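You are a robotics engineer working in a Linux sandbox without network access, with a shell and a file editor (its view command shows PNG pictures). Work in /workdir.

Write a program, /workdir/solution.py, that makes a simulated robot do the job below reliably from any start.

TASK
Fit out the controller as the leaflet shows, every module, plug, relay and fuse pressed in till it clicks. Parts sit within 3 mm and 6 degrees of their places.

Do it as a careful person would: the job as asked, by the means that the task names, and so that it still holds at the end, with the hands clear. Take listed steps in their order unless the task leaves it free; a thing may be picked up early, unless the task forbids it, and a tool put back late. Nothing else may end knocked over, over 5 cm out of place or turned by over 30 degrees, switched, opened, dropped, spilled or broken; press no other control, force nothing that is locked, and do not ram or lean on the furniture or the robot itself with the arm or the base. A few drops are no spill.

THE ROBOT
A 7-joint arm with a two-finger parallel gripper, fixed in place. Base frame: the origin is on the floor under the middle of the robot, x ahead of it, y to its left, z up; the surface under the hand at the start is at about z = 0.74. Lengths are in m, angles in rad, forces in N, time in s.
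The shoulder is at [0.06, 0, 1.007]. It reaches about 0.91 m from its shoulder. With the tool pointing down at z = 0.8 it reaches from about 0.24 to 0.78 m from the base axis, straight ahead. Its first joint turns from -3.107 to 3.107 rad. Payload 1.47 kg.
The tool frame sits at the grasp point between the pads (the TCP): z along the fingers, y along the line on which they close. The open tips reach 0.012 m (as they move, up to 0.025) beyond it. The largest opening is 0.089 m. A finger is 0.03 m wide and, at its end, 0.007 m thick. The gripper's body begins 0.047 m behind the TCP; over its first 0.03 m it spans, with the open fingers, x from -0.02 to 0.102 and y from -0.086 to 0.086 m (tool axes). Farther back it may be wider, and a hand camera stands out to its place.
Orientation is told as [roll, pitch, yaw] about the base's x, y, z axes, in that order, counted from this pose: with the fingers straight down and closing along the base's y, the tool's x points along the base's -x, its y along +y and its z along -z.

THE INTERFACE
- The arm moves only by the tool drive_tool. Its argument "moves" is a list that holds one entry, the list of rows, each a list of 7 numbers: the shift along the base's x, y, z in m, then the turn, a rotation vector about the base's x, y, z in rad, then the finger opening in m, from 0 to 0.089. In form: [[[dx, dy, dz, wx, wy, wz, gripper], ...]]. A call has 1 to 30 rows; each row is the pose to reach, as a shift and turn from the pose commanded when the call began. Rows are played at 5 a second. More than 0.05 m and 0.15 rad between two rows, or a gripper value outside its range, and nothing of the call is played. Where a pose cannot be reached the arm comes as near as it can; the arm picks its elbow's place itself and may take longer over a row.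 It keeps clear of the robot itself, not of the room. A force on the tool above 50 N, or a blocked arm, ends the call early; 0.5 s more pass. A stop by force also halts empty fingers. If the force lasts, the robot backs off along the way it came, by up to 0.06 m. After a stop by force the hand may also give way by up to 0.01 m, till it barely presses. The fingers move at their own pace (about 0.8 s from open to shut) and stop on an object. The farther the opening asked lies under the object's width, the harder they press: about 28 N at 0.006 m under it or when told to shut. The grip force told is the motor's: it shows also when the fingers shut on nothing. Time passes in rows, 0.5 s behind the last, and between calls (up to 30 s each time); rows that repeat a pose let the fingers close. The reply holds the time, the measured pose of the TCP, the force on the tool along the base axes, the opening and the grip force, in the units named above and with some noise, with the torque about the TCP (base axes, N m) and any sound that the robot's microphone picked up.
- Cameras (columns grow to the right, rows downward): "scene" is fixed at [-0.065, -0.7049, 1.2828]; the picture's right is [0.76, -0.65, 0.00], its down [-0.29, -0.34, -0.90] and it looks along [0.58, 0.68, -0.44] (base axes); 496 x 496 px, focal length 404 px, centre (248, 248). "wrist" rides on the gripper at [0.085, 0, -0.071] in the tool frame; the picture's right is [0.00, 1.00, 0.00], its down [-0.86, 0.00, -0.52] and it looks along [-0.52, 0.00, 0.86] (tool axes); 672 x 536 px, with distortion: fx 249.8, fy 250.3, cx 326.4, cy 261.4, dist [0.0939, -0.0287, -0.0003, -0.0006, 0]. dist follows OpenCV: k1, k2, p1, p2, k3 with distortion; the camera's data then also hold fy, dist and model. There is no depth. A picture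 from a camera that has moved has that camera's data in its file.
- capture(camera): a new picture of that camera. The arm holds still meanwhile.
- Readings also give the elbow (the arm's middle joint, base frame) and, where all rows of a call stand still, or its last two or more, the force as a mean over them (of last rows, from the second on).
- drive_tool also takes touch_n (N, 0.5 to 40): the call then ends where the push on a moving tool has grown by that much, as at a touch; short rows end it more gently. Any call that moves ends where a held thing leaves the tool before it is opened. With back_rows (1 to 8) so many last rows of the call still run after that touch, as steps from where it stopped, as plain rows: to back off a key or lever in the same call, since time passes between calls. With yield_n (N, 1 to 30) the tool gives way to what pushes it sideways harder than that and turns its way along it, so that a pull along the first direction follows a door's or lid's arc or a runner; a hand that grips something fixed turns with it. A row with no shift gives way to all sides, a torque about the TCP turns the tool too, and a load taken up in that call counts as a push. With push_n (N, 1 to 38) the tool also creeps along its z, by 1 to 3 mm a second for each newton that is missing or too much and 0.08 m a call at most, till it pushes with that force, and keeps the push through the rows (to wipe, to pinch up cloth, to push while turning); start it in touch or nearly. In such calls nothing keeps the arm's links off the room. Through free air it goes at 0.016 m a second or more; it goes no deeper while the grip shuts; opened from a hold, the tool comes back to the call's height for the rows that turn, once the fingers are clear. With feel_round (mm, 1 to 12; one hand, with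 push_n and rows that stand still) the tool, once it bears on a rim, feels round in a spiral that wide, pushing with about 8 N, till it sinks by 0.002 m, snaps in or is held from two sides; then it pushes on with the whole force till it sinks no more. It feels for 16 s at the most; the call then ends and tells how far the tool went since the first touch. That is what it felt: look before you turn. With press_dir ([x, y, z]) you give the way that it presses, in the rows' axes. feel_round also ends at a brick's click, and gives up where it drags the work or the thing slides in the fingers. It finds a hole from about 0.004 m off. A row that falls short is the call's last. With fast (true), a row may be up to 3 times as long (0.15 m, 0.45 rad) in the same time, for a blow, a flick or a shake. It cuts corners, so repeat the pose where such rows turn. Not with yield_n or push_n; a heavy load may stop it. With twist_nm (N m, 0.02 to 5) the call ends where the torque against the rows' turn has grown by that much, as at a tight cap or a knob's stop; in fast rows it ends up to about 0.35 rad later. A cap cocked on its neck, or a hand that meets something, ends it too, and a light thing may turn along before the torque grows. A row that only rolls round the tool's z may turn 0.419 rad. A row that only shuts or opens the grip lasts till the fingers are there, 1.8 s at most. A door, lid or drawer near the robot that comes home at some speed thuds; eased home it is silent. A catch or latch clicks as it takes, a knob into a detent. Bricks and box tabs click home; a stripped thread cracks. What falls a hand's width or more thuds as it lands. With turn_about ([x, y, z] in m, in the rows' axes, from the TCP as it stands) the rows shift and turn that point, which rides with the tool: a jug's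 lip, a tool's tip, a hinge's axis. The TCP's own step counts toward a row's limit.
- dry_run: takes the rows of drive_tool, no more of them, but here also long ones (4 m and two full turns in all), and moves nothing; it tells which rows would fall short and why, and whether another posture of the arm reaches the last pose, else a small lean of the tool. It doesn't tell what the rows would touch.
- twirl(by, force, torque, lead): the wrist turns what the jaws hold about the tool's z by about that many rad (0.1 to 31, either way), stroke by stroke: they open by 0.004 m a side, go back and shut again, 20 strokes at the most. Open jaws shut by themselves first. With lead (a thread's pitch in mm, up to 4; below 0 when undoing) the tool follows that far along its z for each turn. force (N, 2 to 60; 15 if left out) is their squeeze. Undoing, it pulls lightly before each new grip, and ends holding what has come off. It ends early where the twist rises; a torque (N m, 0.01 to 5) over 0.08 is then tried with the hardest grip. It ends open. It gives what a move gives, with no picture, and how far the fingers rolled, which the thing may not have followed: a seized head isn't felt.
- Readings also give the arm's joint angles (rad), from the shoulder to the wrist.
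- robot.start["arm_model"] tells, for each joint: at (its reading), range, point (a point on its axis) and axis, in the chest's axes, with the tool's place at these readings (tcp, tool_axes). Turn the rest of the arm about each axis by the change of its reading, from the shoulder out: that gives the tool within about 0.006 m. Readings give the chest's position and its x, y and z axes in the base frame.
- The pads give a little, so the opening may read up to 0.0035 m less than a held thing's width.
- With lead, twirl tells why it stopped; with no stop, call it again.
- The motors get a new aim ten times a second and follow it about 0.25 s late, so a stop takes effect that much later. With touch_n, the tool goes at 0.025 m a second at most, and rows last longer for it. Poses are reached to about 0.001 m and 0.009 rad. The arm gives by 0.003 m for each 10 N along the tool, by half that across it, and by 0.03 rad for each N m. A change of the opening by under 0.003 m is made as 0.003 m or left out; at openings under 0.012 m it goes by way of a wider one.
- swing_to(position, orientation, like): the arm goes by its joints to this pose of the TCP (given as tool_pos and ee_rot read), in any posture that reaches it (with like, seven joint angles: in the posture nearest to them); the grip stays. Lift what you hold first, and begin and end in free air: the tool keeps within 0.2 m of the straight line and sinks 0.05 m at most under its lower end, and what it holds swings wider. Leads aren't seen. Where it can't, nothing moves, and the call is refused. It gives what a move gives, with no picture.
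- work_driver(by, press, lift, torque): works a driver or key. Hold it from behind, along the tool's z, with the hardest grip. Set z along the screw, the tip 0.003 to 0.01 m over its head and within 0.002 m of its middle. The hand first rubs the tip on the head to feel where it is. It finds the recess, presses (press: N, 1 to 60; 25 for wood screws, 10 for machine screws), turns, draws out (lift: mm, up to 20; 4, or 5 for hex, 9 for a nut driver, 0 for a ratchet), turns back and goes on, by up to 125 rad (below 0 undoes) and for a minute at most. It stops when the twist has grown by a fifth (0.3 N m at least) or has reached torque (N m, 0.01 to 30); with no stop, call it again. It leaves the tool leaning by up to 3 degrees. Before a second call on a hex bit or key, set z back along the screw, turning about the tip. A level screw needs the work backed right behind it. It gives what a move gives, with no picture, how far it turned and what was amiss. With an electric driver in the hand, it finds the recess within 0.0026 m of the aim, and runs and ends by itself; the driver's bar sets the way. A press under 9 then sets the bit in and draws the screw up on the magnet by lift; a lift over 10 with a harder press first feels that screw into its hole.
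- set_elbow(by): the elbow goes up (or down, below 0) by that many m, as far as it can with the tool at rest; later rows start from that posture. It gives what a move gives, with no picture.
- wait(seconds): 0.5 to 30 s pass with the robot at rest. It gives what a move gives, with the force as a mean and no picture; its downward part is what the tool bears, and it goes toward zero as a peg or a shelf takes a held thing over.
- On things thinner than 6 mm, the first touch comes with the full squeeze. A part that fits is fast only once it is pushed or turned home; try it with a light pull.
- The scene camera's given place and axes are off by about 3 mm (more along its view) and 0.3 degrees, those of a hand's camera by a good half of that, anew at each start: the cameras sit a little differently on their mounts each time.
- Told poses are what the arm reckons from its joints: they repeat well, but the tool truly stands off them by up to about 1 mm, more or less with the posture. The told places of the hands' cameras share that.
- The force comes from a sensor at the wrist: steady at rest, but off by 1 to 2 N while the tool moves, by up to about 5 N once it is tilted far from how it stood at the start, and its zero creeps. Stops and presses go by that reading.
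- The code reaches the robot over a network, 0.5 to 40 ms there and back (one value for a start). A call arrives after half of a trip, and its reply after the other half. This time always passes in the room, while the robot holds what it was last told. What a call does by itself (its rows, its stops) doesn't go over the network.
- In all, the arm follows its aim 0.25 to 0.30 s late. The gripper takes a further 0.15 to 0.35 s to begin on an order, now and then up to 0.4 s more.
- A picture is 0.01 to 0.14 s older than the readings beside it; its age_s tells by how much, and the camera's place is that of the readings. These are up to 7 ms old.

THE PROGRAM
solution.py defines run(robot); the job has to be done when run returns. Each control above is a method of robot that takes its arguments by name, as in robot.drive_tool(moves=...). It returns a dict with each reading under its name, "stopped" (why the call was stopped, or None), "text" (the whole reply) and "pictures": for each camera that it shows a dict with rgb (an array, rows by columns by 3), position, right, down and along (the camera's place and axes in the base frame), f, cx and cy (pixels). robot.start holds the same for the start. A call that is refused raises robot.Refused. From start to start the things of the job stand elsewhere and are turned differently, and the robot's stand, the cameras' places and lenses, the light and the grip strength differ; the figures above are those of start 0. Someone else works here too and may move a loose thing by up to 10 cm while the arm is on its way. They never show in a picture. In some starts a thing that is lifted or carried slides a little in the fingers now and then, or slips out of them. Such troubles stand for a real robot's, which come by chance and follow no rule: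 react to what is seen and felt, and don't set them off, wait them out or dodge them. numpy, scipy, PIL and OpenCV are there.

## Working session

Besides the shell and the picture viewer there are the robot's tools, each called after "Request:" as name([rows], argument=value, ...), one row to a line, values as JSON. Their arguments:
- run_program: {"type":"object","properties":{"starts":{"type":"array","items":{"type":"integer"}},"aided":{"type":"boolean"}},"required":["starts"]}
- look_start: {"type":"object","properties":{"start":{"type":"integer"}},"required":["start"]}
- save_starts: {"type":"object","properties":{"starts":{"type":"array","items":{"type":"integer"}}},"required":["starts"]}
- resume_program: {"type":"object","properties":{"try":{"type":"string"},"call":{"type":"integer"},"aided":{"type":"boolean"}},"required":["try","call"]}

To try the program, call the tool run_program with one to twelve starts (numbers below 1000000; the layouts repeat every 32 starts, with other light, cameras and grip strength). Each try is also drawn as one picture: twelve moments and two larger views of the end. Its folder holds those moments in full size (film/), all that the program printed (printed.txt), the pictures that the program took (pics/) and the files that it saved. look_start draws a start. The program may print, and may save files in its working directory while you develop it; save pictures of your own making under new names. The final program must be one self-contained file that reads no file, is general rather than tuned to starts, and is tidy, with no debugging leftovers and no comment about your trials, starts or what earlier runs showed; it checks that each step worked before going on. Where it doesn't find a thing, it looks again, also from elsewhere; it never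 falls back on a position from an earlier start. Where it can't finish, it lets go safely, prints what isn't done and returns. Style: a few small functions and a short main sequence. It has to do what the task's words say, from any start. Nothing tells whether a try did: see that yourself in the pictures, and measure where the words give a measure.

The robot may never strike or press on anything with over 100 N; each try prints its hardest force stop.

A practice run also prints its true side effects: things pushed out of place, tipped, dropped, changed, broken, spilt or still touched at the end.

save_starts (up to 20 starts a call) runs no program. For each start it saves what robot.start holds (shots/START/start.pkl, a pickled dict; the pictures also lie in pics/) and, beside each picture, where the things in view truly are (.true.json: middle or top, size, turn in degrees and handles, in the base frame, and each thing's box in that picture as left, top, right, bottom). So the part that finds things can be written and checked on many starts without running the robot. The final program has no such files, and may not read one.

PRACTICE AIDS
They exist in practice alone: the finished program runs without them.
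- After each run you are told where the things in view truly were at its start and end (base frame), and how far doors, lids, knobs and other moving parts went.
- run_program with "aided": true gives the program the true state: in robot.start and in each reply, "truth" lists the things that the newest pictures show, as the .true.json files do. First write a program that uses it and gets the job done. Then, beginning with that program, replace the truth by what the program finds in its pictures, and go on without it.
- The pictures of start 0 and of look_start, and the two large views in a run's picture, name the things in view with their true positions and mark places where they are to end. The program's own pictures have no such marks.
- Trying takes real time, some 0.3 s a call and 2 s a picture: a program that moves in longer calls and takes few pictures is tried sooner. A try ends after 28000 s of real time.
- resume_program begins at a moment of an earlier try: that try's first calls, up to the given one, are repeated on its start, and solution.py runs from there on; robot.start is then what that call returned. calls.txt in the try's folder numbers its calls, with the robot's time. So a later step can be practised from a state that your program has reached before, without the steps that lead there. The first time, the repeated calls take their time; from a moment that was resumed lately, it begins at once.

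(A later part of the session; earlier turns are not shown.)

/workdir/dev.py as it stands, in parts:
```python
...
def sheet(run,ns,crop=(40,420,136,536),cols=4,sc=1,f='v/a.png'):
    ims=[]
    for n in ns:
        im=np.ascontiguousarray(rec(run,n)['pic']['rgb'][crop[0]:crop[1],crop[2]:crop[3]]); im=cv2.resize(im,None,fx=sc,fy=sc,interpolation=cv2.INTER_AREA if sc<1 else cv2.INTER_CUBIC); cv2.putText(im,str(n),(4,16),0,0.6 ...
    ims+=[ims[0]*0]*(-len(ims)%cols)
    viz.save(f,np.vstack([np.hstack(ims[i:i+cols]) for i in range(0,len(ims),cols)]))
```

Request:
run_program(starts=[1], aided=true)

```text
start 1: the program ran to its end; ended at 1372 s after 963 calls; force stops 0; side effects: none; picture: runs/014_start1/film.png
truly, at the start (base frame, m): grey power module middle [0.786, 0.333, 0.771], turned -66.0 degrees; orange supply plug middle [0.516, -0.227, 0.753], turned -77.0 degrees; black processor module middle [0.727, -0.252, 0.771], turned -115.0 degrees; purple memory key middle [0.473, 0.427, 0.753], turned -109.0 degrees; blue input module middle [0.659, 0.352, 0.771], turned -80.0 degrees; blue terminal plug middle [0.565, 0.309, 0.753], turned -84.0 degrees; red output module middle [0.788, -0.349, 0.771], turned -75.0 degrees; red terminal plug middle [0.463, -0.27, 0.753], turned -102.0 degrees; yellow analogue module middle [0.678, -0.379, 0.771], turned -107.0 degrees; yellow terminal plug middle [0.589, -0.335, 0.753], turned -114.0 degrees; green bus module middle [0.66, 0.215, 0.771], turned -76.0 degrees; green terminal plug middle [0.574, 0.232, 0.753], turned -59.0 degrees; plug-in relay middle [0.413, 0.32, 0.758], turned -84.0 degrees; plug-in relay middle [0.394, -0.168, 0.758], turned -114.0 degrees; plug-in relay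 middle [0.405, 0.258, 0.758], turned -86.0 degrees; plug-in relay middle [0.366, -0.239, 0.758], turned -54.0 degrees
truly, at the end (base frame, m): grey power module middle [0.646, 0.116, 0.787], turned -90.0 degrees; orange supply plug middle [0.628, 0.116, 0.825], turned -90.0 degrees; black processor module middle [0.646, 0.048, 0.787], turned -90.0 degrees; purple memory key middle [0.628, 0.048, 0.825], turned -90.0 degrees; blue input module middle [0.646, -0.01, 0.787], turned -90.0 degrees; blue terminal plug middle [0.628, -0.01, 0.825], turned -90.0 degrees; red output module middle [0.646, -0.062, 0.787], turned -90.0 degrees; red terminal plug middle [0.628, -0.062, 0.825], turned -90.0 degrees; yellow analogue module middle [0.646, -0.114, 0.788], turned -90.0 degrees; yellow terminal plug middle [0.628, -0.113, 0.825], turned -90.0 degrees; green bus module middle [0.646, -0.166, 0.787], turned -90.0 degrees; green terminal plug middle [0.628, -0.166, 0.825], turned -90.0 degrees; plug-in relay middle [0.539, -0.052, 0.777], turned -90.0 degrees; plug-in relay middle [0.539, 0.04, 0.777], turned -90.0 degrees; plug-in relay middle [0.539, 0.086, 0.776], turned -90.0 degrees; plug-in relay middle [0.539, -0.006, 0.776], turned -90.0 degrees
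input module: it slipped out of the fingers
2 A fuse: it slipped out of the fingers
2 A fuse: it slipped out of the fingers
2 A fuse: the hand did not get where it should
2 A fuse: the hand did not get where it should
2 A fuse: it slipped out of the fingers
All parts are fitted.
```

```bash
cd /workdir && grep -v '\]       \[' runs/014_start1/log.txt | grep -v "refine\| find \|gripped" | cut -c1-420 | sed 's/joint angles.*chest axes[^h]*//' | head -150
```

```text
[8|11|p2] board 0.99 [647.  -19.6 740. ] yaw-0 up[0.0, 0.0, 1.0]
[8|11|p2] leaflet 0.8 [781.6  17.7 740. ] yaw-4 up[0.0, 0.0, 1.0]
[31|28|p8] calibrated [644.2 -20.  740.1] yaw0 up[0.0, 0.0, 1.0] [1.6 2.1 2.2]
[31|28|p8]  SURVEY
[60|66|p18] MOVE power module seat from [785.5 331.8 768. ] yaw24 up[0.0, 0.0, 1.0] axis 1 lean 25 twist 0.0 tip [ 7.   0.  -5.6]
[87|84|p22]   slide 0.79 [-0.1 -0.  -0.1] [ 0.  -0.3  0. ]  ERR[ 1.4 -0.2  0.1] dyaw0 tilt0
[94|89|p22]    drive fell short [ 0.1  0.6 11.9] [-0.1 -0.1  0. ] [-0.1  0.3 -0.9]
[96|91|p22] FEEL power module 3.5 0 touch [3.4 0.4 9.6] [-0.2  0.2  5.3] cop [30.7 24.7]
[101|96|p22]    reply ['the tool went since the first touch: [-0.0019, 0.0001, -0.0088]', 'heard: snap', 'stopped in row 2: it sank and bears again, or is held from two sides; the commanded pose is now the measured o']
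[101|96|p22] FEEL  -> 1 [1.5 0.3 0.6] [1.6 0.7 3.2] ['chest axes: [[1.0, 0.0, 0.0], [0.0, 1.0, 0.0], [0.0, 0.0, 1.0]]', 'heard: snap', 'stopped in row 2: it sank and bears again, or is held from two sides; the commanded pose is now the measured one']
[102|97|p23]   slide 0.76 [-0.1 -0.1  0.8] [ 0.  -0.3  0. ]  ERR[ 1.6 -0.2  1.1] dyaw-0 tilt1
[104|100|p24]   misfit 1.1 1.2  ERR[-0.3 -0.  -0.4] dyaw0 tilt1
[104|101|p24] MOVE processor module seat from [ 725.8 -251.4  768. ] yaw-25 up[0.0, 0.0, 1.0] axis 1 lean 5 twist 0.1 tip [ 0.5  0.  -6. ]
[121|115|p28]   slide 0.75 [-0.1  0.  -3.5] [0.  0.4 0. ]  ERR[ 1.7 -0.6  0.8] dyaw-0 tilt0
[127|119|p28]    drive fell short [-0.5 -0.1 12.3] [ 0.1 -0.3 -0.2] [0.2 0.5 0.3]
[129|122|p28] FEEL processor module -3.5 0 touch [-3.7  0.  10.1] [ 0.9 -0.1  4. ] cop [-33.9   3.7]
[137|128|p28]    reply ['the tool went since the first touch: [0.0041, -0.0005, -0.0095]', 'heard: snap', 'stopped in row 2: it sank and bears again, or is held from two sides; the commanded pose is now the measured o']
[137|128|p28] FEEL  -> 1 [ 0.8 -0.3  0.5] [1.8 0.2 2.1] ['chest axes: [[1.0, 0.0, 0.0], [0.0, 1.0, 0.0], [0.0, 0.0, 1.0]]', 'heard: snap', 'stopped in row 2: it sank and bears again, or is held from two sides; the commanded pose is now the measured one']
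[138|130|p29]   slide 0.68 [-0.5  0.  -3.8] [-0.  -0.2 -0. ]  ERR[ 1.3 -0.4 -0. ] dyaw0 tilt1
[141|133|p30]   misfit 0.4 0.5  ERR[-0.3 -0.  -0.4] dyaw0 tilt1
[141|134|p30] MOVE input module seat from [657.5 350.9 768. ] yaw10 up[0.0, 0.0, 1.0] axis 1 lean 0 twist 0.4 tip [-0.  0. -8.]
[154|146|p33]    reply ['stopped in row 4: the held thing left the tool; the commanded pose is now the measured one']
[154|146|p33]    drive fell short [ 0.4  0.4 -0.4] [0. 0. 0.] [ 0.2  0.3 -0.2]
[154|146|p33] PRINT input module: it slipped out of the fingers
[155|147|p33]  EXAMINE input module lost
[167|157|p36]  EXAMINE input module doubtful
[181|167|p39] MOVE input module seat from [678.3 363.8 768. ] yaw1 up[0.0, 0.0, 1.0] axis 1 lean 5 twist 0.5 tip [ 0.5  0.  -6. ]
[198|182|p43]   slide 0.81 [-0.4 -0.  -0. ] [ 0.  -0.4  0. ]  ERR[ 1.3 -0.8 -0.2] dyaw0 tilt0
[205|191|p43]    drive fell short [ 0.2 -0.4 11.9] [0.1 0.2 0. ] [0.1 0.  0.7]
[207|194|p43] FEEL input module 0 -3.5 touch [ 0.4 -3.5  9.8] [ 0.8 -0.6  4.2] cop [-22.3 -14.7]
[213|199|p43]    reply ['the tool went since the first touch: [-0.0008, 0.0031, -0.0096]', 'heard: snap', 'stopped in row 2: it sank and bears again, or is held from two sides; the commanded pose is now the measured o']
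[213|199|p43] FEEL  -> 1 [-0.3 -0.6  0.3] [0.6 0.  1.7] ['chest axes: [[1.0, 0.0, 0.0], [0.0, 1.0, 0.0], [0.0, 0.0, 1.0]]', 'heard: snap', 'stopped in row 2: it sank and bears again, or is held from two sides; the commanded pose is now the measured one']
[214|201|p44]   slide 0.85 [-0. -0. -0.] [ 0.  -0.1  0. ]  ERR[ 1.  -0.7  0.1] dyaw0 tilt1
[217|204|p45]   misfit 0.6 1.5  ERR[-0.3 -0.  -0.4] dyaw0 tilt1
[217|205|p45] MOVE output module seat from [ 787.3 -349.9  767.9] yaw15 up[0.0, 0.0, 1.0] axis 1 lean 35 twist -0.9 tip [8.7 0.  8.5]
[233|218|p49]   slide 0.92 [-0.2  0.  -0.1] [-0.  -0.5  0. ]  ERR[ 0.7 -0.2 -0.1] dyaw0 tilt0
[244|225|p49]    drive fell short [ 1.5 -0.8 11.7] [-0.1 -0.1  0. ] [ 0.6  0.8 -0.4]
[246|226|p49] FEEL output module 3 3 touch [4.9 2.2 9.5] [-1.1 -0.2  4.4] cop [ 8.3 11.7]
[262|239|p49]    reply ['the tool went since the first touch: [-0.0052, -0.0001, -0.0093]', 'heard: snap', 'stopped in row 2: it sank and bears again, or is held from two sides; the commanded pose is now the measured o']
[262|239|p49] FEEL  -> 1 [-0.   2.2  0.1] [1.1 0.1 2. ] ['chest axes: [[1.0, 0.0, 0.0], [0.0, 1.0, 0.0], [0.0, 0.0, 1.0]]', 'heard: snap', 'stopped in row 2: it sank and bears again, or is held from two sides; the commanded pose is now the measured one']
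[263|241|p50]   slide 0.87 [ 0.8 -0.1  1.4] [ 0.   1.3 -0. ]  ERR[ 1.7 -0.2  1.4] dyaw-0 tilt2
[266|243|p51]   misfit 1.5 2.6  ERR[-0.3 -1.  -0.4] dyaw0 tilt2
[266|244|p51] MOVE analogue module seat from [ 677.  -378.8  768. ] yaw-17 up[0.0, 0.0, 1.0] axis 1 lean 15 twist -0.3 tip [ 4.9  0.  -2.8]
[281|255|p55]   slide 0.85 [ 0. -0. -0.] [ 0. -0.  0.]  ERR[ 1.9 -0.6  0.8] dyaw-0 tilt0
[287|260|p55]    drive fell short [ 0.5 -0.4 11.7] [-0.   0.2  0. ] [0.8 0.7 0.1]
[290|262|p55] FEEL analogue module -3 3 touch [-2.6  2.7  9.7] [ 2.3 -1.   3. ] cop [-39.2   3. ]
[297|270|p55]    reply ['the tool went since the first touch: [0.0008, -0.0008, -0.0012]', 'stopped in row 2: it sank and bears again, or is held from two sides; the commanded pose is now the measured o']
[297|270|p55] FEEL  -> 0 [-1.4  1.9  8.3] [ 0.9 -0.3  2.3] ['chest position: [0.0001, 0.0002, 1.0071]', 'chest axes: [[1.0, 0.0, 0.0], [0.0, 1.0, 0.0], [0.0, 0.0, 1.0]]', 'stopped in row 2: it sank and bears again, or is held from two sides; the commanded pose is now the measured one']
[298|272|p56]   slide 0.89 [ 0.  -0.   0.2] [ 0.  -0.1  0. ]  ERR[ 1.7 -0.6  0.2] dyaw-0 tilt0
[301|275|p57]   misfit 2.7 3.3  ERR[ 1.8 -2.  -8.4] dyaw0 tilt0
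[301|275|p57]   PRESS analogue module
[328|294|p57]   push -> False
[330|296|p58]   misfit 4.3 4.7  ERR[ 1.8 -1.  -8.4] dyaw0 tilt1
[330|296|p58]   PRESS analogue module
[359|314|p58]   push -> False
[360|316|p58] MOVE bus module seat from [659.2 213.4 767.7] yaw15 up[0.0, 0.0, 1.0] axis 1 lean 0 twist 0.1 tip [-0.  0. -8.]
[377|329|p62]   slide 0.77 [-0. -0. -0.] [-0.  0.  0.]  ERR[ 1.1 -0.2 -0.6] dyaw0 tilt0
[385|335|p62]    drive fell short [0.8 0.2 7.3] [-0.1 -0.   0.1] [ 2.8  0.2 -3.5]
[388|336|p62] FEEL bus module 0 0 touch [1.  0.2 5.3] [0.4 0.1 0.9] cop [-9.8 -5. ]
[396|342|p62]    reply ['the tool went since the first touch: [-0.0015, -0.0001, -0.0048]', 'heard: snap', 'stopped in row 2: it sank and bears again, or is held from two sides; the commanded pose is now the measured o']
[396|342|p62] FEEL  -> 1 [-0.6  0.1  0.6] [ 2.  -0.5  1.1] ['chest axes: [[1.0, 0.0, -0.0001], [0.0, 1.0, 0.0], [0.0001, 0.0, 1.0]]', 'heard: snap', 'stopped in row 2: it sank and bears again, or is held from two sides; the commanded pose is now the measured one']
[397|344|p63]   slide 0.73 [-0.3 -0.1  0. ] [ 0.  -0.5 -0. ]  ERR[ 1.6 -0.4 -0.6] dyaw-0 tilt2
[399|346|p64]   misfit 1.5 1.5  ERR[ 0.8 -0.  -1.4] dyaw0 tilt2
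[399|346|p64] MOVE supply plug seat from [ 516.2 -227.4  753. ] yaw13 up[0.0, 0.0, 1.0] axis 1 lean 0 twist -0.7 tip [0. 0. 0.]
[417|357|p68]   slide 0.82 [ 0.  -0.   0.1] [ 0. -0.  0.]  ERR[ 2.4 -0.   0. ] dyaw0 tilt0
[422|360|p68]    drive fell short [-1.2  0.2  8.8] [-0.2  0.3  0.1] [-0.6  0.1  1.2]
[424|362|p68] FEEL supply plug 3.5 0 touch [2.3 0.2 6.7] [-1.8 -0.4  3.4] cop [2.  4.6]
[434|369|p68]    reply ['the tool went since the first touch: [-0.0017, -0.0011, -0.0066]', 'heard: snap', 'stopped in row 2: it sank and bears again, or is held from two sides; the commanded pose is now the measured o']
[434|369|p68] FEEL  -> 1 [ 0.7 -0.8 -0.2] [-0.3 -0.1  1.2] ['chest axes: [[1.0, 0.0, 0.0], [0.0, 1.0, 0.0], [0.0, 0.0, 1.0]]', 'heard: snap', 'stopped in row 2: it sank and bears again, or is held from two sides; the commanded pose is now the measured one']
[435|370|p69]   slide 0.77 [-3.8 -0.  -3. ] [ 0. -3.  0.]  ERR[-1.2 -0.4 -3.1] dyaw0 tilt2
[438|372|p70]   misfit 1.4 1.6  ERR[ 0.2 -0.   0.1] dyaw0 tilt2
[438|373|p70] MOVE memory key seat from [473.6 426.8 752.6] yaw-18 up[0.0, 0.0, 1.0] axis 1 lean 0 twist 1.1 tip [ 4.  0. -2.]
[454|383|p74]   slide 0.8 [ 0.7 -0.   0.6] [-0.   0.3  0. ]  ERR[ 2.4 -0.1 -0. ] dyaw-0 tilt0
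[461|387|p74]    drive fell short [-0.5  0.2  9.5] [-0.1 -0.1 -0.1] [0.1 0.2 0.7]
[463|389|p74] FEEL memory key -3.5 0 touch [-3.7  0.3  7.5] [-1.1  0.   3.3] cop [-20.4  -0. ]
[470|394|p74]    reply ['the tool went since the first touch: [0.0048, 0.0002, -0.0074]', 'heard: snap', 'stopped in row 2: it sank and bears again, or is held from two sides; the commanded pose is now the measured o']
[470|394|p74] FEEL  -> 1 [ 1.2  0.5 -0.2] [-0.7 -0.4  2.8] ['chest axes: [[1.0, 0.0, 0.0001], [0.0, 1.0, 0.0], [-0.0001, 0.0, 1.0]]', 'heard: snap', 'stopped in row 2: it sank and bears again, or is held from two sides; the commanded pose is now the measured one']
[471|396|p75]   slide 0.63 [-7.4  0.  -1.8] [ 0.  -1.9 -0. ]  ERR[-5.3 -0.2 -2.4] dyaw-0 tilt1
[473|398|p76]   misfit 0.7 1.3  ERR[ 0.2 -0.   0.1] dyaw0 tilt0
[473|398|p76] MOVE blue plug seat from [565.8 308.8 752.8] yaw7 up[0.0, 0.0, 1.0] axis 1 lean 0 twist 0.4 tip [-0.  0. -2.]
[488|409|p80]   slide 0.91 [-1.7  0.  -1.4] [-0.  -1.1 -0. ]  ERR[ 0.1 -0.2 -1.5] dyaw-0 tilt0
[496|414|p80]    drive fell short [-0.3  0.5  7.6] [ 0.1 -0.1  0. ] [0.  0.1 0.6]
[498|416|p80] FEEL blue plug 0 3.5 touch [0.  4.  5.6] [-0.8  0.1  3.3] cop [-19.2   4.9]
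[503|419|p80]    reply ['the tool went since the first touch: [-0.0018, -0.0033, -0.0077]', 'heard: snap', 'stopped in row 2: it sank and bears again, or is held from two sides; the commanded pose is now the measured o']
[503|419|p80] FEEL  -> 1 [-1.7  0.8 -2.1] [1.1 0.3 0.8] ['chest axes: [[1.0, 0.0, 0.0], [0.0, 1.0, 0.0], [0.0, 0.0, 1.0]]', 'heard: snap', 'stopped in row 2: it sank and bears again, or is held from two sides; the commanded pose is now the measured one']
[504|421|p81]   slide 0.87 [-2.3  0.  -1.2] [-0. -3. -0.]  ERR[-0.9 -0.1 -1.8] dyaw-0 tilt1
[507|423|p82]   misfit 0.7 0.7  ERR[ 0.2 -0.   0.1] dyaw0 tilt1
[507|423|p82] MOVE red plug seat from [ 463.2 -270.2  753. ] yaw-12 up[0.0, 0.0, 1.0] axis 1 lean 0 twist -0.4 tip [-0.  0. -2.]
[521|434|p86]   slide 0.89 [-1.4 -0.  -1.1] [ 0.  -1.2  0. ]  ERR[ 0.9 -0.4 -0.9] dyaw0 tilt0
[528|440|p86]    drive fell short [ 0.1 -0.5  8.7] [ 0.  -0.2  0.1] [0.4 0.2 0.1]
[530|441|p86] FEEL red plug 0 -3.5 touch [ 0.5 -4.2  6.6] [-0.9  0.2  3.2] cop [-26.8  -8.5]
[536|446|p86]    reply ['the tool went since the first touch: [-0.0004, 0.0041, -0.0083]', 'heard: snap', 'stopped in row 2: it sank and bears again, or is held from two sides; the commanded pose is now the measured o']
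[536|446|p86] FEEL  -> 1 [ 0.1  0.2 -1.8] [ 0.4 -0.5  1.8] ['chest axes: [[1.0, 0.0, 0.0], [0.0, 1.0, 0.0], [0.0, 0.0, 1.0]]', 'heard: snap', 'stopped in row 2: it sank and bears again, or is held from two sides; the commanded pose is now the measured one']
[537|448|p87]   slide 0.84 [-3.4  0.  -2.2] [ 0.  -2.8  0. ]  ERR[-1.1 -0.1 -2.7] dyaw0 tilt1
[540|450|p88]   misfit 0.5 0.9  ERR[ 0.2 -0.   0.1] dyaw0 tilt0
[540|451|p88] MOVE yellow plug seat from [ 589.9 -334.8  752.7] yaw-24 up[0.0, 0.0, 1.0] axis 1 lean 0 twist -0.1 tip [-0.  0. -2.]
[554|462|p92]   slide 0.87 [-0.5 -0.1 -0.3] [-0.  -0.6  0. ]  ERR[ 1.1 -0.4 -0.5] dyaw-0 tilt0
[560|467|p92]    drive fell short [ 0.   0.7 12.3] [ 0.1 -0.2 -0.1] [ 1.1  1.  -0.6]
[563|469|p92] FEEL yellow plug 3 3 touch [ 3.   3.7 11.9] [ 0.8  1.9 -2. ] cop [-25.5  -0.8]
[573|478|p92]    reply ['the tool went since the first touch: [-0.0044, -0.0026, -0.0116]', 'heard: snap, snap', 'stopped in row 2: it sank and bears again, or is held from two sides; the commanded pose is now the measured o']
[573|478|p92] FEEL  -> 1 [-0.9  1.2 -0.1] [ 2.3  0.6 -5.2] ['chest axes: [[1.0, 0.0, 0.0], [0.0, 1.0, 0.0], [0.0, 0.0, 1.0]]', 'heard: snap, snap', 'stopped in row 2: it sank and bears again, or is held from two sides; the commanded pose is now the measured one']
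[574|480|p93]   slide 0.85 [-2.8 -0.  -2.1] [-0.  -2.1  0. ]  ERR[-1.6 -0.9 -1.9] dyaw0 tilt1
[576|482|p94]   misfit 1.0 0.8  ERR[ 0.3 -1.   0.1] dyaw0 tilt1
[576|483|p94] MOVE green plug seat from [574.5 231.2 752.7] yaw32 up[0.0, 0.0, 1.0] axis 1 lean 0 twist -0.1 tip [-0.  0. -2.]
[593|495|p98]   slide 0.86 [-1.7  0.  -1.6] [ 0. -1. -0.]  ERR[-0.5 -0.4 -1.1] dyaw0 tilt0
[599|499|p98]    drive fell short [0.9 0.6 8. ] [-0.1 -0.   0.3] [0.4 0.1 1. ]
[601|501|p98] FEEL green plug -3 3 touch [-1.9  3.6  5.9] [-1.3  0.3  3.5] cop [6.8 2.7]
[606|505|p98]    reply ['the tool went since the first touch: [-0.0002, -0.0031, -0.0077]', 'heard: snap', 'stopped in row 2: it sank and bears again, or is held from two sides; the commanded pose is now the measured o']
[606|505|p98] FEEL  -> 1 [-1.7  0.3 -1.8] [0.8 0.1 0.5] ['chest axes: [[1.0, 0.0, 0.0], [0.0, 1.0, 0.0], [0.0, 0.0, 1.0]]', 'heard: snap', 'stopped in row 2: it sank and bears again, or is held from two sides; the commanded pose is now the measured one']
[608|507|p99]   slide 0.84 [-1.2  0.1 -1.1] [ 0.  -0.5 -0. ]  ERR[-0.  -0.3 -0.9] dyaw0 tilt1
[610|509|p100]   misfit 0.5 0.5  ERR[ 0.3 -0.   0.1] dyaw0 tilt1
[610|509|p100] MOVE relay seat from [480.7 111.4 758. ] yaw2 up[0.0, 0.0, 1.0] axis 1 lean 5 twist 0.2 tip [ 0.3  0.  -4. ]
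[624|519|p104]   slide 0.7 [-0.8  0.  -0.5] [-0.  -0.9  0. ]  ERR[ 134.3 -126.2   49.8] dyaw-4 tilt0
[629|522|p104]    drive fell short [-0.1  0.2 11.2] [-0.1 -0.  -0.1] [-0.7  0.2  0.9]
[632|524|p104] FEEL relay 0 0 touch [-0.1  0.2  8.7] [-2.  -0.2  3.2] cop [ 11.9 -10. ]
[642|530|p104]    reply ['the tool went since the first touch: [-0.0021, 0.0007, -0.0059]', 'heard: snap', 'stopped in row 2: it sank and bears again, or is held from two sides; the commanded pose is now the measured o']
[642|530|p104] FEEL  -> 1 [-2.2  0.9  1.8] [0.5 0.  0.4] ['chest axes: [[1.0, 0.0, 0.0], [0.0, 1.0, 0.0], [0.0, 0.0, 1.0]]', 'heard: snap', 'stopped in row 2: it sank and bears again, or is held from two sides; the commanded pose is now the measured one']
[643|532|p105]   slide 0.82 [-1.9 -0.  -1.3] [-0.  -2.1  0. ]  ERR[ 133.4 -126.    19.6] dyaw-4 tilt0
[645|534|p106]   misfit 3.0 2.4  ERR[ 134.2 -126.1   18.1] dyaw-4 tilt0
[645|534|p106]   PRESS relay
[670|549|p106]   push -> False
[671|550|p107]   misfit 0.6 2.0  ERR[ 134.2 -126.1   18.1] dyaw-4 tilt0
[671|551|p107] MOVE relay seat from [405.4 257.3 758. ] yaw4 up[0.0, 0.0, 1.0] axis 1 lean 5 twist 0.6 tip [ 0.3  0.  -4. ]
[674|552|p107]    swing True [-0.17, 0.0, 0.17, -0.0, -0.01, 0.0, 0.01] (np.float64(0.0003792101713198818), np.float64(0.005920965078952166))
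[686|562|p111]   slide 0.81 [-0.2 -0.  -0.1] [ 0.  -0.1  0. ]  ERR[ 1.8 -0.4  0.7] dyaw0 tilt0
[694|567|p111]    drive fell short [-0.6 -0.4 11. ] [-0.   0.1  0.1] [-0.9  0.1  0.7]
[696|569|p111] FEEL relay 3.5 0 touch [ 2.8 -0.5  9. ] [-2.7 -0.3  4.3] cop [2.4 0.4]
[700|573|p111]    reply ['the tool went since the first touch: [-0.0026, 0.0005, -0.0078]', 'heard: snap', 'stopped in row 2: it sank and bears again, or is held from two sides; the commanded pose is now the measured o']
[700|573|p111] FEEL  -> 1 [0.4 0.1 1.1] [-0.1  0.2  0.9] ['chest axes: [[1.0, 0.0, 0.0], [0.0, 1.0, 0.0], [0.0, 0.0, 1.0]]', 'heard: snap', 'stopped in row 2: it sank and bears again, or is held from two sides; the commanded pose is now the measured one']
[701|575|p112]   slide 0.86 [-0.8 -0.  -0.6] [ 0.  -0.8  0. ]  ERR[ 0.9 -0.   0.7] dyaw-0 tilt0
[704|577|p113]   misfit 1.1 1.1  ERR[ 0.2 -0.1  0.1] dyaw0 tilt0
[704|577|p113] MOVE relay seat from [ 393.8 -167.7  758.1] yaw-25 up[0.0, 0.0, 1.0] axis 1 lean 5 twist -0.0 tip [ 0.3  0.  -4. ]
[718|588|p117]   slide 0.76 [0.  0.  0.1] [ 0.  -0.3  0. ]  ERR[ 0.8 -0.2  0. ] dyaw0 tilt0
[724|591|p117]    drive fell short [ 0.2  0.3 10.6] [-0.1  0.1  0.2] [ 0.3 -0.2  1.1]
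[727|593|p117] FEEL relay -3.5 0 touch [-3.2  0.2  8.6] [-1.5 -0.4  4.5] cop [-15.8  12.4]
[730|594|p117]    reply ['the tool went since the first touch: [0.0023, 0.0, -0.0079]', 'heard: snap', 'stopped in row 2: it sank and bears again, or is held from two sides; the commanded pose is now the measured o']
[730|594|p117] FEEL  -> 1 [-0.9  0.3  0.6] [0.7 0.  1.5] ['chest axes: [[1.0, 0.0, 0.0], [0.0, 1.0, 0.0], [0.0, 0.0, 1.0]]', 'heard: snap', 'stopped in row 2: it sank and bears again, or is held from two sides; the commanded pose is now the measured one']
[730|596|p118]   slide 0.8 [0.2 0.  0.2] [-0.   0.3 -0. ]  ERR[ 0.8 -0.3  0. ] dyaw-0 tilt1
[733|598|p119]   misfit 1.8 0.5  ERR[ 0.2 -0.1 -0.9] dyaw0 tilt1
[733|598|p119] MOVE relay seat from [ 365.8 -239.7  758.1] yaw36 up[0.0, 0.0, 1.0] axis 1 lean 5 twist -1.4 tip [ 0.3  0.  -4. ]
[748|608|p123]   slide 0.74 [-0.  -0.  -0.2] [-0.   0.5  0. ]  ERR[ 0.2 -0.3 -0.5] dyaw0 tilt1
[753|611|p123]    drive fell short [ 1.1 -0.1  9.9] [ 0.1 -0.1 -0.2] [0.2 0.2 1.1]
[755|612|p123] FEEL relay 0 3.5 touch [1.9 3.4 8. ] [-1.1  0.3  4.2] cop [  8.5 -10. ]
[760|616|p123]    reply ['the tool went since the first touch: [-0.0029, -0.0031, -0.008]', 'heard: snap', 'stopped in row 2: it sank and bears again, or is held from two sides; the commanded pose is now the measured o']
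[760|616|p123] FEEL  -> 1 [-0.9  0.2 -0.1] [-0.7  0.6  1.5] ['chest axes: [[1.0, 0.0, 0.0001], [0.0, 1.0, 0.0], [-0.0001, 0.0, 1.0]]', 'heard: snap', 'stopped in row 2: it sank and bears again, or is held from two sides; the commanded pose is now the measured one']
[761|618|p124]   slide 0.75 [-0.8  0.  -0.4] [ 0.  -0.4 -0. ]  ERR[-0.5 -0.1 -0.2] dyaw0 tilt0
[764|620|p125]   misfit 1.2 1.4  ERR[ 0.2 -0.1  0.1] dyaw0 tilt0
[764|620|p125] MOVE relay seat from [413.8 319.1 758.9] yaw6 up[0.0, 0.0, 1.0] axis 1 lean 5 twist 0.7 tip [ 0.3  0.  -4. ]
[778|630|p129]   slide 0.91 [-0.3 -0.  -0.2] [ 0.  -0.6  0. ]  ERR[ 1.3 -0.7  0.6] dyaw0 tilt0
[785|636|p129]    drive fell short [ 0.1  0.6 11.4] [-0.   0.2  0.1] [-0.2  0.5  1.5]
```

```bash
cd /workdir && grep -v '\]       \[' runs/014_start1/log.txt | awk -F'[][|]' '$2>786' | cut -c1-220 | grep -v "FEEL  ->"
```

```text
[788|638|p129] FEEL relay 0 -3.5 touch [ 1.  -3.5  9.3] [-1.2  0.4  4.6] cop [-21.6  -7.6]
[793|643|p129]    reply ['the tool went since the first touch: [-0.0013, 0.0038, -0.008]', 'heard: snap', 'stopped in row 2: it sank and bears again, or is held from two sides; the commanded pose is now the measured o']
[794|645|p130]   slide 0.88 [-0.3  0.   0. ] [ 0.  -0.8  0. ]  ERR[ 1.4 -0.3  0.9] dyaw0 tilt1
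[797|648|p131]   misfit 1.4 1.1  ERR[ 0.2 -0.1 -0.9] dyaw0 tilt1
[797|648|p131] MOVE 1 A fuse seat from [ 659.4 -453.9  753.7] yaw13 up[0.0, 0.0, 1.0] axis 1 lean 20 twist -1.0 tip [6.8 0.  4.6]
[811|659|p134]   gripped 0.0139 28.1
[815|664|p135]   slide 0.91 [-0.4 -0.  -0.6] [-0.  -0.4  0. ] 
[823|671|p135]    drive fell short [ 0.6 -0.8  9.1] [ 0.   0.2 -0.1] [0.3 0.3 0.4]
[825|673|p135] FEEL 1 A fuse 3 3 touch [3.9 2.3 7. ] [-1.3  0.2  3.7] cop [7.2 8.5]
[834|682|p135]    reply ['the tool went since the first touch: [-0.0052, -0.0016, -0.0083]', 'heard: snap', 'stopped in row 2: it sank and bears again, or is held from two sides; the commanded pose is now the measured o'
[834|684|p136]   slide 0.93 [-0.5 -0.  -0.5] [-0.  -0.4  0. ] 
[837|687|p137]   misfit 0.2 1.9 
[837|687|p137]  EXAMINE 2 A fuse doubtful
[843|691|p137]    swing True [-0.12, 0.0, 0.12, -0.0, -0.0, 0.0, 0.0] (np.float64(0.0003190914257084469), np.float64(0.0011194743128817544))
[852|699|p140]  find 2 A fuse 0.52 [461.2 325.  754. ] yaw-159 up[0.0, 0.0, 1.0] 
[852|699|p140]   refine 2 A fuse [0.48, 0.57] moved [ 0.  -0.   0.2]  
[852|700|p140] MOVE 2 A fuse seat from [461.2 325.  754.2] yaw22 up[0.0, 0.0, 1.0] axis 1 lean 5 twist 0.3 tip [0. 0. 0.]
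[859|704|p141]   refine 2 A fuse [0.33, 0.59] moved [-0.4  0.1 -0.2]  
[863|707|p142]   refine 2 A fuse [0.28, 0.71] moved [0.6 0.5 0.2]  
[866|710|p143]   gripped 0.0139 27.7
[869|713|p143]    reply ['stopped: the held thing left the tool; the commanded pose is now the measured one']
[869|713|p143]    swing False [0.29, 0.03, -0.01, -0.02, -0.03, -0.01, 0.2] (np.float64(0.13179660525417766), np.float64(0.09504466959971347))
[869|713|p143] PRINT 2 A fuse: it slipped out of the fingers
[870|714|p143]    drive fell short [ 0.  19.3 -1.2] [0.4 0.  1.8] [0.4 0.1 0. ]
[870|714|p143]  EXAMINE 2 A fuse lost
[878|720|p144]    swing True [0.19, 0.0, -0.2, -0.0, 0.01, 0.0, -0.0] (np.float64(0.000977081008505192), np.float64(0.004515287859763958))
[883|724|p146]  find 2 A fuse 0.6 [566.5  67.4 754. ] yaw-88 up[0.0, 0.0, -1.0] 
[883|724|p146]   refine 2 A fuse [0.7, 0.64] moved [-0.3 -0.5  1.7]  
[883|724|p146]  EXAMINE 2 A fuse doubtful
[889|727|p146]    swing True [-0.29, 0.0, 0.29, -0.0, -0.0, 0.01, 0.0] (np.float64(0.0006040190303662792), np.float64(0.0036631115839358447))
[898|733|p149]  find 2 A fuse 0.56 [566.8  65.7 754. ] yaw0 up[-1.0, -0.0, -0.0] 
[898|734|p149]   refine 2 A fuse [0.63, 0.62] moved [-0.6  0.5  1.2]  
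[898|743|p149] MOVE 2 A fuse to [460. 280. 754.] yaw31 up[-1.0, 0.0, 0.0] from [566.2  66.2 755.2] yaw0 up[-1.0, -0.0, -0.0] axis 2 lean 5 twist 0.1 tip [ -3.  -11.8   0. ]
[914|749|p150]   refine 2 A fuse [0.53, 0.82] moved [-1.8  0.3  0.2]  
[920|754|p152]   gripped 0.0279 27.1
[925|760|p153]   slide 0.48 [-5.6  2.6  0.1] [-0.  -0.3  0. ] 
[929|764|p153]    drive fell short [0.5 0.2 6.1] [ 0.1  0.2 -0.2] [0.3 0.3 0.7]
[932|766|p153]  EXAMINE 2 A fuse doubtful
[936|768|p153]    swing True [-0.16, -0.0, 0.16, 0.0, 0.01, -0.0, -0.01] (np.float64(0.0007837817798284321), np.float64(0.0049842843969187265))
[944|774|p155]    swing True [0.15, 0.0, -0.15, -0.0, -0.01, -0.01, 0.01] (np.float64(0.0006989619279431452), np.float64(0.00462850574764235))
[946|775|p156]  find 2 A fuse 0.61 [462.8 276.4 754. ] yaw0 up[1.0, -0.0, -0.0] 
[946|776|p156]   refine 2 A fuse [0.57, 0.67] moved [-0.  -0.   0.1]  
[946|776|p156] MOVE 2 A fuse to [400. 360. 754.] yaw12 up[0.0, 0.0, 1.0] from [462.8 276.4 754.1] yaw0 up[1.0, -0.0, -0.0] axis 1 lean 40 twist 0.0 tip [3.1 0.  2.6]
[952|780|p157]   refine 2 A fuse [0.3, 0.63] moved [-0.9 -0.3 -0.4]  
[959|786|p159]   gripped 0.0139 27.5
[966|793|p160]   slide 0.93 [-0.2  0.  -0.9] [ 0.   0.5 -0. ] 
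[969|796|p160]    drive fell short [0.  0.2 2.5] [-0.1 -0.1  0.1] [-0.5  0.1  0.7]
[971|797|p160]  EXAMINE 2 A fuse doubtful
[984|806|p161]    swing True [0.13, 0.0, -0.13, -0.0, 0.01, 0.01, -0.01] (np.float64(0.00044664784139955235), np.float64(0.004661436673680482))
[988|809|p162]    swing True [0.23, -0.0, -0.23, 0.0, -0.01, -0.01, 0.01] (np.float64(0.0006292202800606552), np.float64(0.004863015849569723))
[990|811|p163]  find 2 A fuse 0.62 [400.4 359.7 754. ] yaw0 up[1.0, 0.0, 0.0] 
[990|811|p163]   refine 2 A fuse [0.63, 0.61] moved [0.  0.  0.2]  
[990|811|p163] MOVE 2 A fuse to [400. 360. 754.] yaw42 up[0.0, 0.0, 1.0] from [400.4 359.7 754.2] yaw0 up[1.0, 0.0, 0.0] axis 1 lean 60 twist 1.1 tip [ 4.5  0.  -0.3]
[1005|822|p166]   gripped 0.0139 27.6
[1011|829|p167]   slide 0.83 [-0.2 -0.  -0.2] [-0.   0.2  0. ] 
[1015|831|p167]    drive fell short [0.1 0.3 3.1] [ 0.1 -0.1  0.2] [0.1 0.5 0.6]
[1017|832|p167]  EXAMINE 2 A fuse doubtful
[1027|837|p168]    swing True [0.11, 0.0, -0.11, -0.0, 0.01, 0.0, -0.0] (np.float64(0.0003713055463382605), np.float64(0.004002743055559474))
[1031|840|p169]    swing True [0.21, -0.0, -0.21, 0.0, -0.01, -0.0, 0.01] (np.float64(0.0005824029704568093), np.float64(0.0033428153827437003))
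[1032|844|p170]  find 2 A fuse 0.45 [400.7 359.8 754. ] yaw42 up[0.0, 0.0, 1.0] 
[1032|844|p170]   refine 2 A fuse [0.35, 0.56] moved [-0.2 -0.1 -0.1]  
[1032|844|p170] MOVE 2 A fuse seat from [400.6 359.6 753.9] yaw42 up[0.0, 0.0, 1.0] axis 1 lean 5 twist 0.1 tip [0. 0. 0.]
[1040|849|p171]   refine 2 A fuse [0.32, 0.64] moved [-0.6  0.  -0.4]  
[1044|852|p172]   refine 2 A fuse [0.47, 0.65] moved [0.6 0.4 0.4]  
[1047|854|p173]   gripped 0.0139 27.9
[1050|856|p173]    reply ['stopped: the held thing left the tool; the commanded pose is now the measured one']
[1050|856|p173]    swing False [0.46, 0.02, -0.0, 0.01, -0.04, -0.03, 0.19] (np.float64(0.21937152039022426), np.float64(0.2906834824063856))
[1050|856|p173] PRINT 2 A fuse: it slipped out of the fingers
[1051|857|p173]    drive fell short [0.3 3.2 0.7] [0.8 0.1 0.3] [ 0.5  0.5 -0.2]
[1051|857|p173]  EXAMINE 2 A fuse lost
[1060|862|p174]    swing True [0.17, 0.0, -0.17, -0.0, -0.0, 0.0, 0.0] (np.float64(0.00036229147197028473), np.float64(0.002688490046124682))
[1064|867|p176]  find 2 A fuse 0.51 [611.5 253.9 754. ] yaw180 up[1.0, -0.0, -0.0] 
[1064|867|p176]   refine 2 A fuse [0.44, 0.58] moved [ 0.   0.1 -0.3]  
[1064|867|p176]  EXAMINE 2 A fuse doubtful
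[1079|876|p179]  find 2 A fuse 0.58 [611.7 254.7 754. ] yaw0 up[1.0, 0.0, 0.0] 
[1079|876|p179]   refine 2 A fuse [0.54, 0.63] moved [-0.1  0.1 -0. ]  
[1079|887|p179] MOVE 2 A fuse to [380. 380. 754.] yaw45 up[1.0, 0.0, 0.0] from [611.6 254.8 754. ] yaw0 up[1.0, 0.0, 0.0] axis 1 lean 0 twist -0.9 tip [-8.  0.  0.]
[1095|895|p180]   refine 2 A fuse [0.47, 0.64] moved [-0.2 -0.6 -0.2]  
[1098|898|p181]   refine 2 A fuse [0.3, 0.65] moved [ 0.2 -0.2  0.4]  
[1101|900|p182]   gripped 0.0139 27.6
[1105|905|p183]   slide 0.73 [ 0.5 -0.  -0.5] [-0.   0.5 -0. ] 
[1108|908|p183]    drive fell short [-0.2  1.   4.8] [-0.1 -0.1 -0.2] [0.3 0.3 0.4]
[1110|910|p183]  EXAMINE 2 A fuse doubtful
[1124|920|p185]    swing True [0.15, 0.0, -0.15, -0.0, -0.0, 0.0, -0.0] (np.float64(0.00014936916309113727), np.float64(0.004786638528351609))
[1125|922|p186]  find 2 A fuse 0.56 [380.7 380.5 754. ] yaw180 up[1.0, -0.0, -0.0] 
[1125|922|p186]   refine 2 A fuse [0.52, 0.61] moved [ 0.  -0.1  0.4]  
[1125|922|p186] MOVE 2 A fuse to [460. 280. 754.] yaw1 up[0.0, 0.0, 1.0] from [380.7 380.4 754.4] yaw33 up[-1.0, 0.0, -0.0] axis 1 lean 60 twist 0.2 tip [-4.5  0.  -0.3]
[1139|931|p189]   gripped 0.0139 28.0
[1140|933|p189]    swing False [-0.22, 0.62, 0.54, 0.24, 1.28, -1.62, 1.25] (np.float64(0.11997158947244593), np.float64(2.6087940516067083))
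[1140|933|p189] PRINT 2 A fuse: the hand did not get where it should
[1142|937|p190]   slide 0.83 [0.2 0.  0. ] [-0.  -0.5  0. ] 
[1145|940|p190]    drive fell short [-0.1  0.4  4.1] [ 0.2  0.1 -0.2] [1.1 1.7 0.9]
[1149|942|p190]  EXAMINE 2 A fuse doubtful
[1160|950|p191]    swing True [0.11, 0.0, -0.11, -0.0, 0.01, 0.0, -0.01] (np.float64(0.000668679800020837), np.float64(0.0023579520106426213))
[1164|953|p192]    swing True [0.2, -0.0, -0.2, 0.0, -0.0, -0.01, 0.0] (np.float64(0.00035285658128987867), np.float64(0.005550220861262316))
[1165|955|p193]  find 2 A fuse 0.58 [381.7 380.4 754. ] yaw0 up[-1.0, 0.0, -0.0] 
[1165|955|p193]   refine 2 A fuse [0.53, 0.64] moved [0.1 0.1 0.1]  
[1165|955|p193] MOVE 2 A fuse to [400. 360. 754.] yaw12 up[0.0, 0.0, 1.0] from [381.8 380.5 754.1] yaw0 up[-1.0, 0.0, -0.0] axis 1 lean 60 twist 0.2 tip [-4.5  0.  -0.3]
[1178|965|p196]   gripped 0.0139 28.3
[1180|967|p196]    swing False [-0.53, 0.54, 0.67, 0.29, 1.33, -1.58, 1.19] (np.float64(0.023608027889735147), np.float64(2.736603589501393))
[1180|967|p196] PRINT 2 A fuse: the hand did not get where it should
[1182|969|p197]   slide 0.83 [0.1 0.  0.2] [ 0.  -1.2 -0. ] 
[1185|972|p197]    drive fell short [-0.  -0.   4.3] [-0.2  0.1 -0.1] [1.2 1.5 0.8]
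[1189|975|p197]  EXAMINE 2 A fuse doubtful
[1204|985|p199]    swing True [0.16, 0.0, -0.16, 0.0, 0.0, -0.0, -0.0] (np.float64(0.000572075601874083), np.float64(0.004089205318508444))
[1205|987|p200]  find 2 A fuse 0.58 [382.6 379.6 754. ] yaw0 up[1.0, 0.0, 0.0] 
[1205|987|p200]   refine 2 A fuse [0.53, 0.62] moved [0.  0.1 0. ]  
[1205|993|p200] MOVE 2 A fuse to [460. 280. 754.] yaw31 up[1.0, 0.0, 0.0] from [382.7 379.7 754. ] yaw0 up[1.0, 0.0, 0.0] axis 1 lean 0 twist 0.1 tip [-8.  0.  0.]
[1218|1001|p201]   refine 2 A fuse [0.44, 0.69] moved [-0.6  0.  -0.2]  
[1222|1004|p202]   refine 2 A fuse [0.54, 0.72] moved [-0.1 -0.5 -0. ]  
[1224|1007|p203]   gripped 0.0139 28.5
[1227|1009|p203]    reply ['stopped: the held thing left the tool; the commanded pose is now the measured one']
[1227|1009|p203]    swing False [0.01, 0.01, 0.02, -0.0, -0.0, -0.0, 0.01] (np.float64(0.01585049478010995), np.float64(0.026057300900083544))
[1227|1009|p203] PRINT 2 A fuse: it slipped out of the fingers
[1228|1010|p203]  EXAMINE 2 A fuse lost
[1236|1016|p204]    swing True [0.16, 0.0, -0.16, 0.0, -0.0, -0.0, 0.01] (np.float64(0.0003172191074418405), np.float64(0.0033927855326326907))
[1241|1021|p206]  find 2 A fuse 0.59 [397.4 366.3 754. ] yaw0 up[1.0, 0.0, 0.0] 
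[1241|1021|p206]   refine 2 A fuse [0.62, 0.58] moved [-0.1  0.2 -0.8]  
[1241|1021|p206]  EXAMINE 2 A fuse doubtful
[1247|1023|p206]    swing True [-0.29, 0.0, 0.29, -0.0, -0.02, 0.01, 0.01] (np.float64(0.00034916367247327394), np.float64(0.004628748699437498))
[1251|1026|p207]    swing True [-0.17, 0.0, 0.17, -0.01, -0.01, 0.01, 0.01] (np.float64(0.0008014296061356931), np.float64(0.006644848182698268))
[1256|1030|p209]  find 2 A fuse 0.58 [397.4 366.5 754. ] yaw0 up[1.0, 0.0, 0.0] 
[1256|1030|p209]   refine 2 A fuse [0.51, 0.66] moved [0.1 0.2 0.1]  
[1256|1031|p209] MOVE 2 A fuse to [420. 340. 754.] yaw39 up[0.0, 0.0, 1.0] from [397.5 366.7 754.1] yaw0 up[1.0, 0.0, 0.0] axis 1 lean 60 twist -0.1 tip [ 4.5  0.  -0.3]
[1269|1040|p212]   gripped 0.0139 27.9
[1277|1047|p213]   slide 0.8 [-0.1  0.  -0. ] [ 0.  -0.7 -0. ] 
[1280|1050|p213]    drive fell short [-0.   0.3  4. ] [0.1 0.1 0.1] [-0.2  0.3  0.3]
[1282|1051|p213]  EXAMINE 2 A fuse doubtful
[1296|1061|p215]    swing True [0.19, 0.0, -0.19, -0.0, -0.02, -0.01, 0.01] (np.float64(0.0005199243426328022), np.float64(0.005324798586489684))
[1297|1065|p216]  find 2 A fuse 0.46 [420.5 339.8 754. ] yaw-141 up[0.0, 0.0, 1.0] 
[1297|1065|p216]   refine 2 A fuse [0.37, 0.56] moved [-0.  -0.1 -0. ]  
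[1297|1065|p216] MOVE 2 A fuse seat from [420.5 339.7 754. ] yaw40 up[0.0, 0.0, 1.0] axis 1 lean 5 twist 0.1 tip [0. 0. 0.]
[1306|1070|p217]   refine 2 A fuse [0.31, 0.63] moved [-0.5 -0.1 -0.2]  
[1309|1073|p218]   refine 2 A fuse [0.46, 0.65] moved [-0.1 -0.2  0. ]  
[1312|1075|p219]   gripped 0.0139 27.8
[1317|1080|p220]   slide 0.89 [-0.2 -0.  -0.3] [ 0.  0. -0.] 
[1323|1085|p220]    drive fell short [0.1 0.  9.4] [-0.1 -0.1 -0.1] [0.1 0.9 0.1]
[1326|1087|p220] FEEL 2 A fuse 3.5 0 touch [ 4.  -0.2  7.3] [-1.4  0.4  3.7] cop [17.5  1.2]
[1334|1098|p220]    reply ['the tool went since the first touch: [-0.0054, 0.0005, -0.0081]', 'heard: snap', 'stopped in row 2: it sank and bears again, or is held from two sides; the commanded pose is now the measured o
[1335|1100|p221]   slide 0.87 [-0.1 -0.  -0.1] [ 0.   0.3 -0. ] 
[1338|1102|p222]   misfit 0.6 0.4 
[1338|1102|p222] MOVE 4 A fuse seat from [ 415.5 -382.9  754.2] yaw22 up[0.0, 0.0, 1.0] axis 1 lean 0 twist -1.2 tip [0. 0. 0.]
[1341|1104|p223]   refine 4 A fuse [0.5, 0.77] moved [-0.6 -0.6 -0.3]  
[1345|1107|p224]   refine 4 A fuse [0.64, 0.76] moved [ 0.   0.  -0.1]  
[1347|1109|p225]   gripped 0.0139 28.2
[1351|1113|p226]   slide 0.91 [-0.5  0.  -0.4] [ 0.  -0.4  0. ] 
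[1356|1118|p226]    drive fell short [2.2 0.6 8.8] [-0.1 -0.6  0.2] [1.9 1.6 1.1]
[1358|1119|p226] FEEL 4 A fuse -3.5 0 touch [-0.9  0.6  5.1] [0.1 1.3 3.6] cop [-7.2 -3. ]
[1363|1124|p226]    reply ['the tool went since the first touch: [0.0005, 0.0001, -0.006]', 'heard: snap', 'stopped in row 2: it sank and bears again, or is held from two sides; the commanded pose is now the measured o']
[1364|1126|p227]   slide 0.87 [-3.1 -0.  -2.5] [ 0.  -2.3  0. ] 
[1367|1128|p228]   misfit 0.4 0.9 
[1372|1130|p228] PRINT All parts are fitted.
```

```bash
cd /workdir && grep -n -i "refus" runs/014_start1/calls.txt | cut -c1-400 | head; sed -n 1,12p runs/014_start1/calls.txt | cut -c1-250; grep -n "swing_to" runs/014_start1/calls.txt | awk -F'[ ,]' '{print}' | sed -n '95,102p' | cut -c1-300; cat > t1.py <<'E'
from dev import *
sheet('014_start1',[21,27,48,67,73,79,103,134,142,143,152,159],crop=(0,420,116,556),cols=4,sc=0.8)
E
python3 t1.py
```

```text
1 0.8 s drive_tool
2 4.4 s swing_to
3 5.4 s wait
4 5.5 s capture
5 7.3 s swing_to
6 8.3 s wait
7 8.4 s capture
8 10.9 s swing_to
9 11.9 s wait
10 12.0 s capture
11 14.7 s swing_to
12 15.8 s wait
750:750 1063.3 s swing_to
753:753 1069.7 s swing_to
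756:756 1073.6 s swing_to
759:759 1077.6 s swing_to
763:763 1093.5 s swing_to
772:772 1103.7 s swing_to
781:781 1116.2 s swing_to
784:784 1120.2 s swing_to
```

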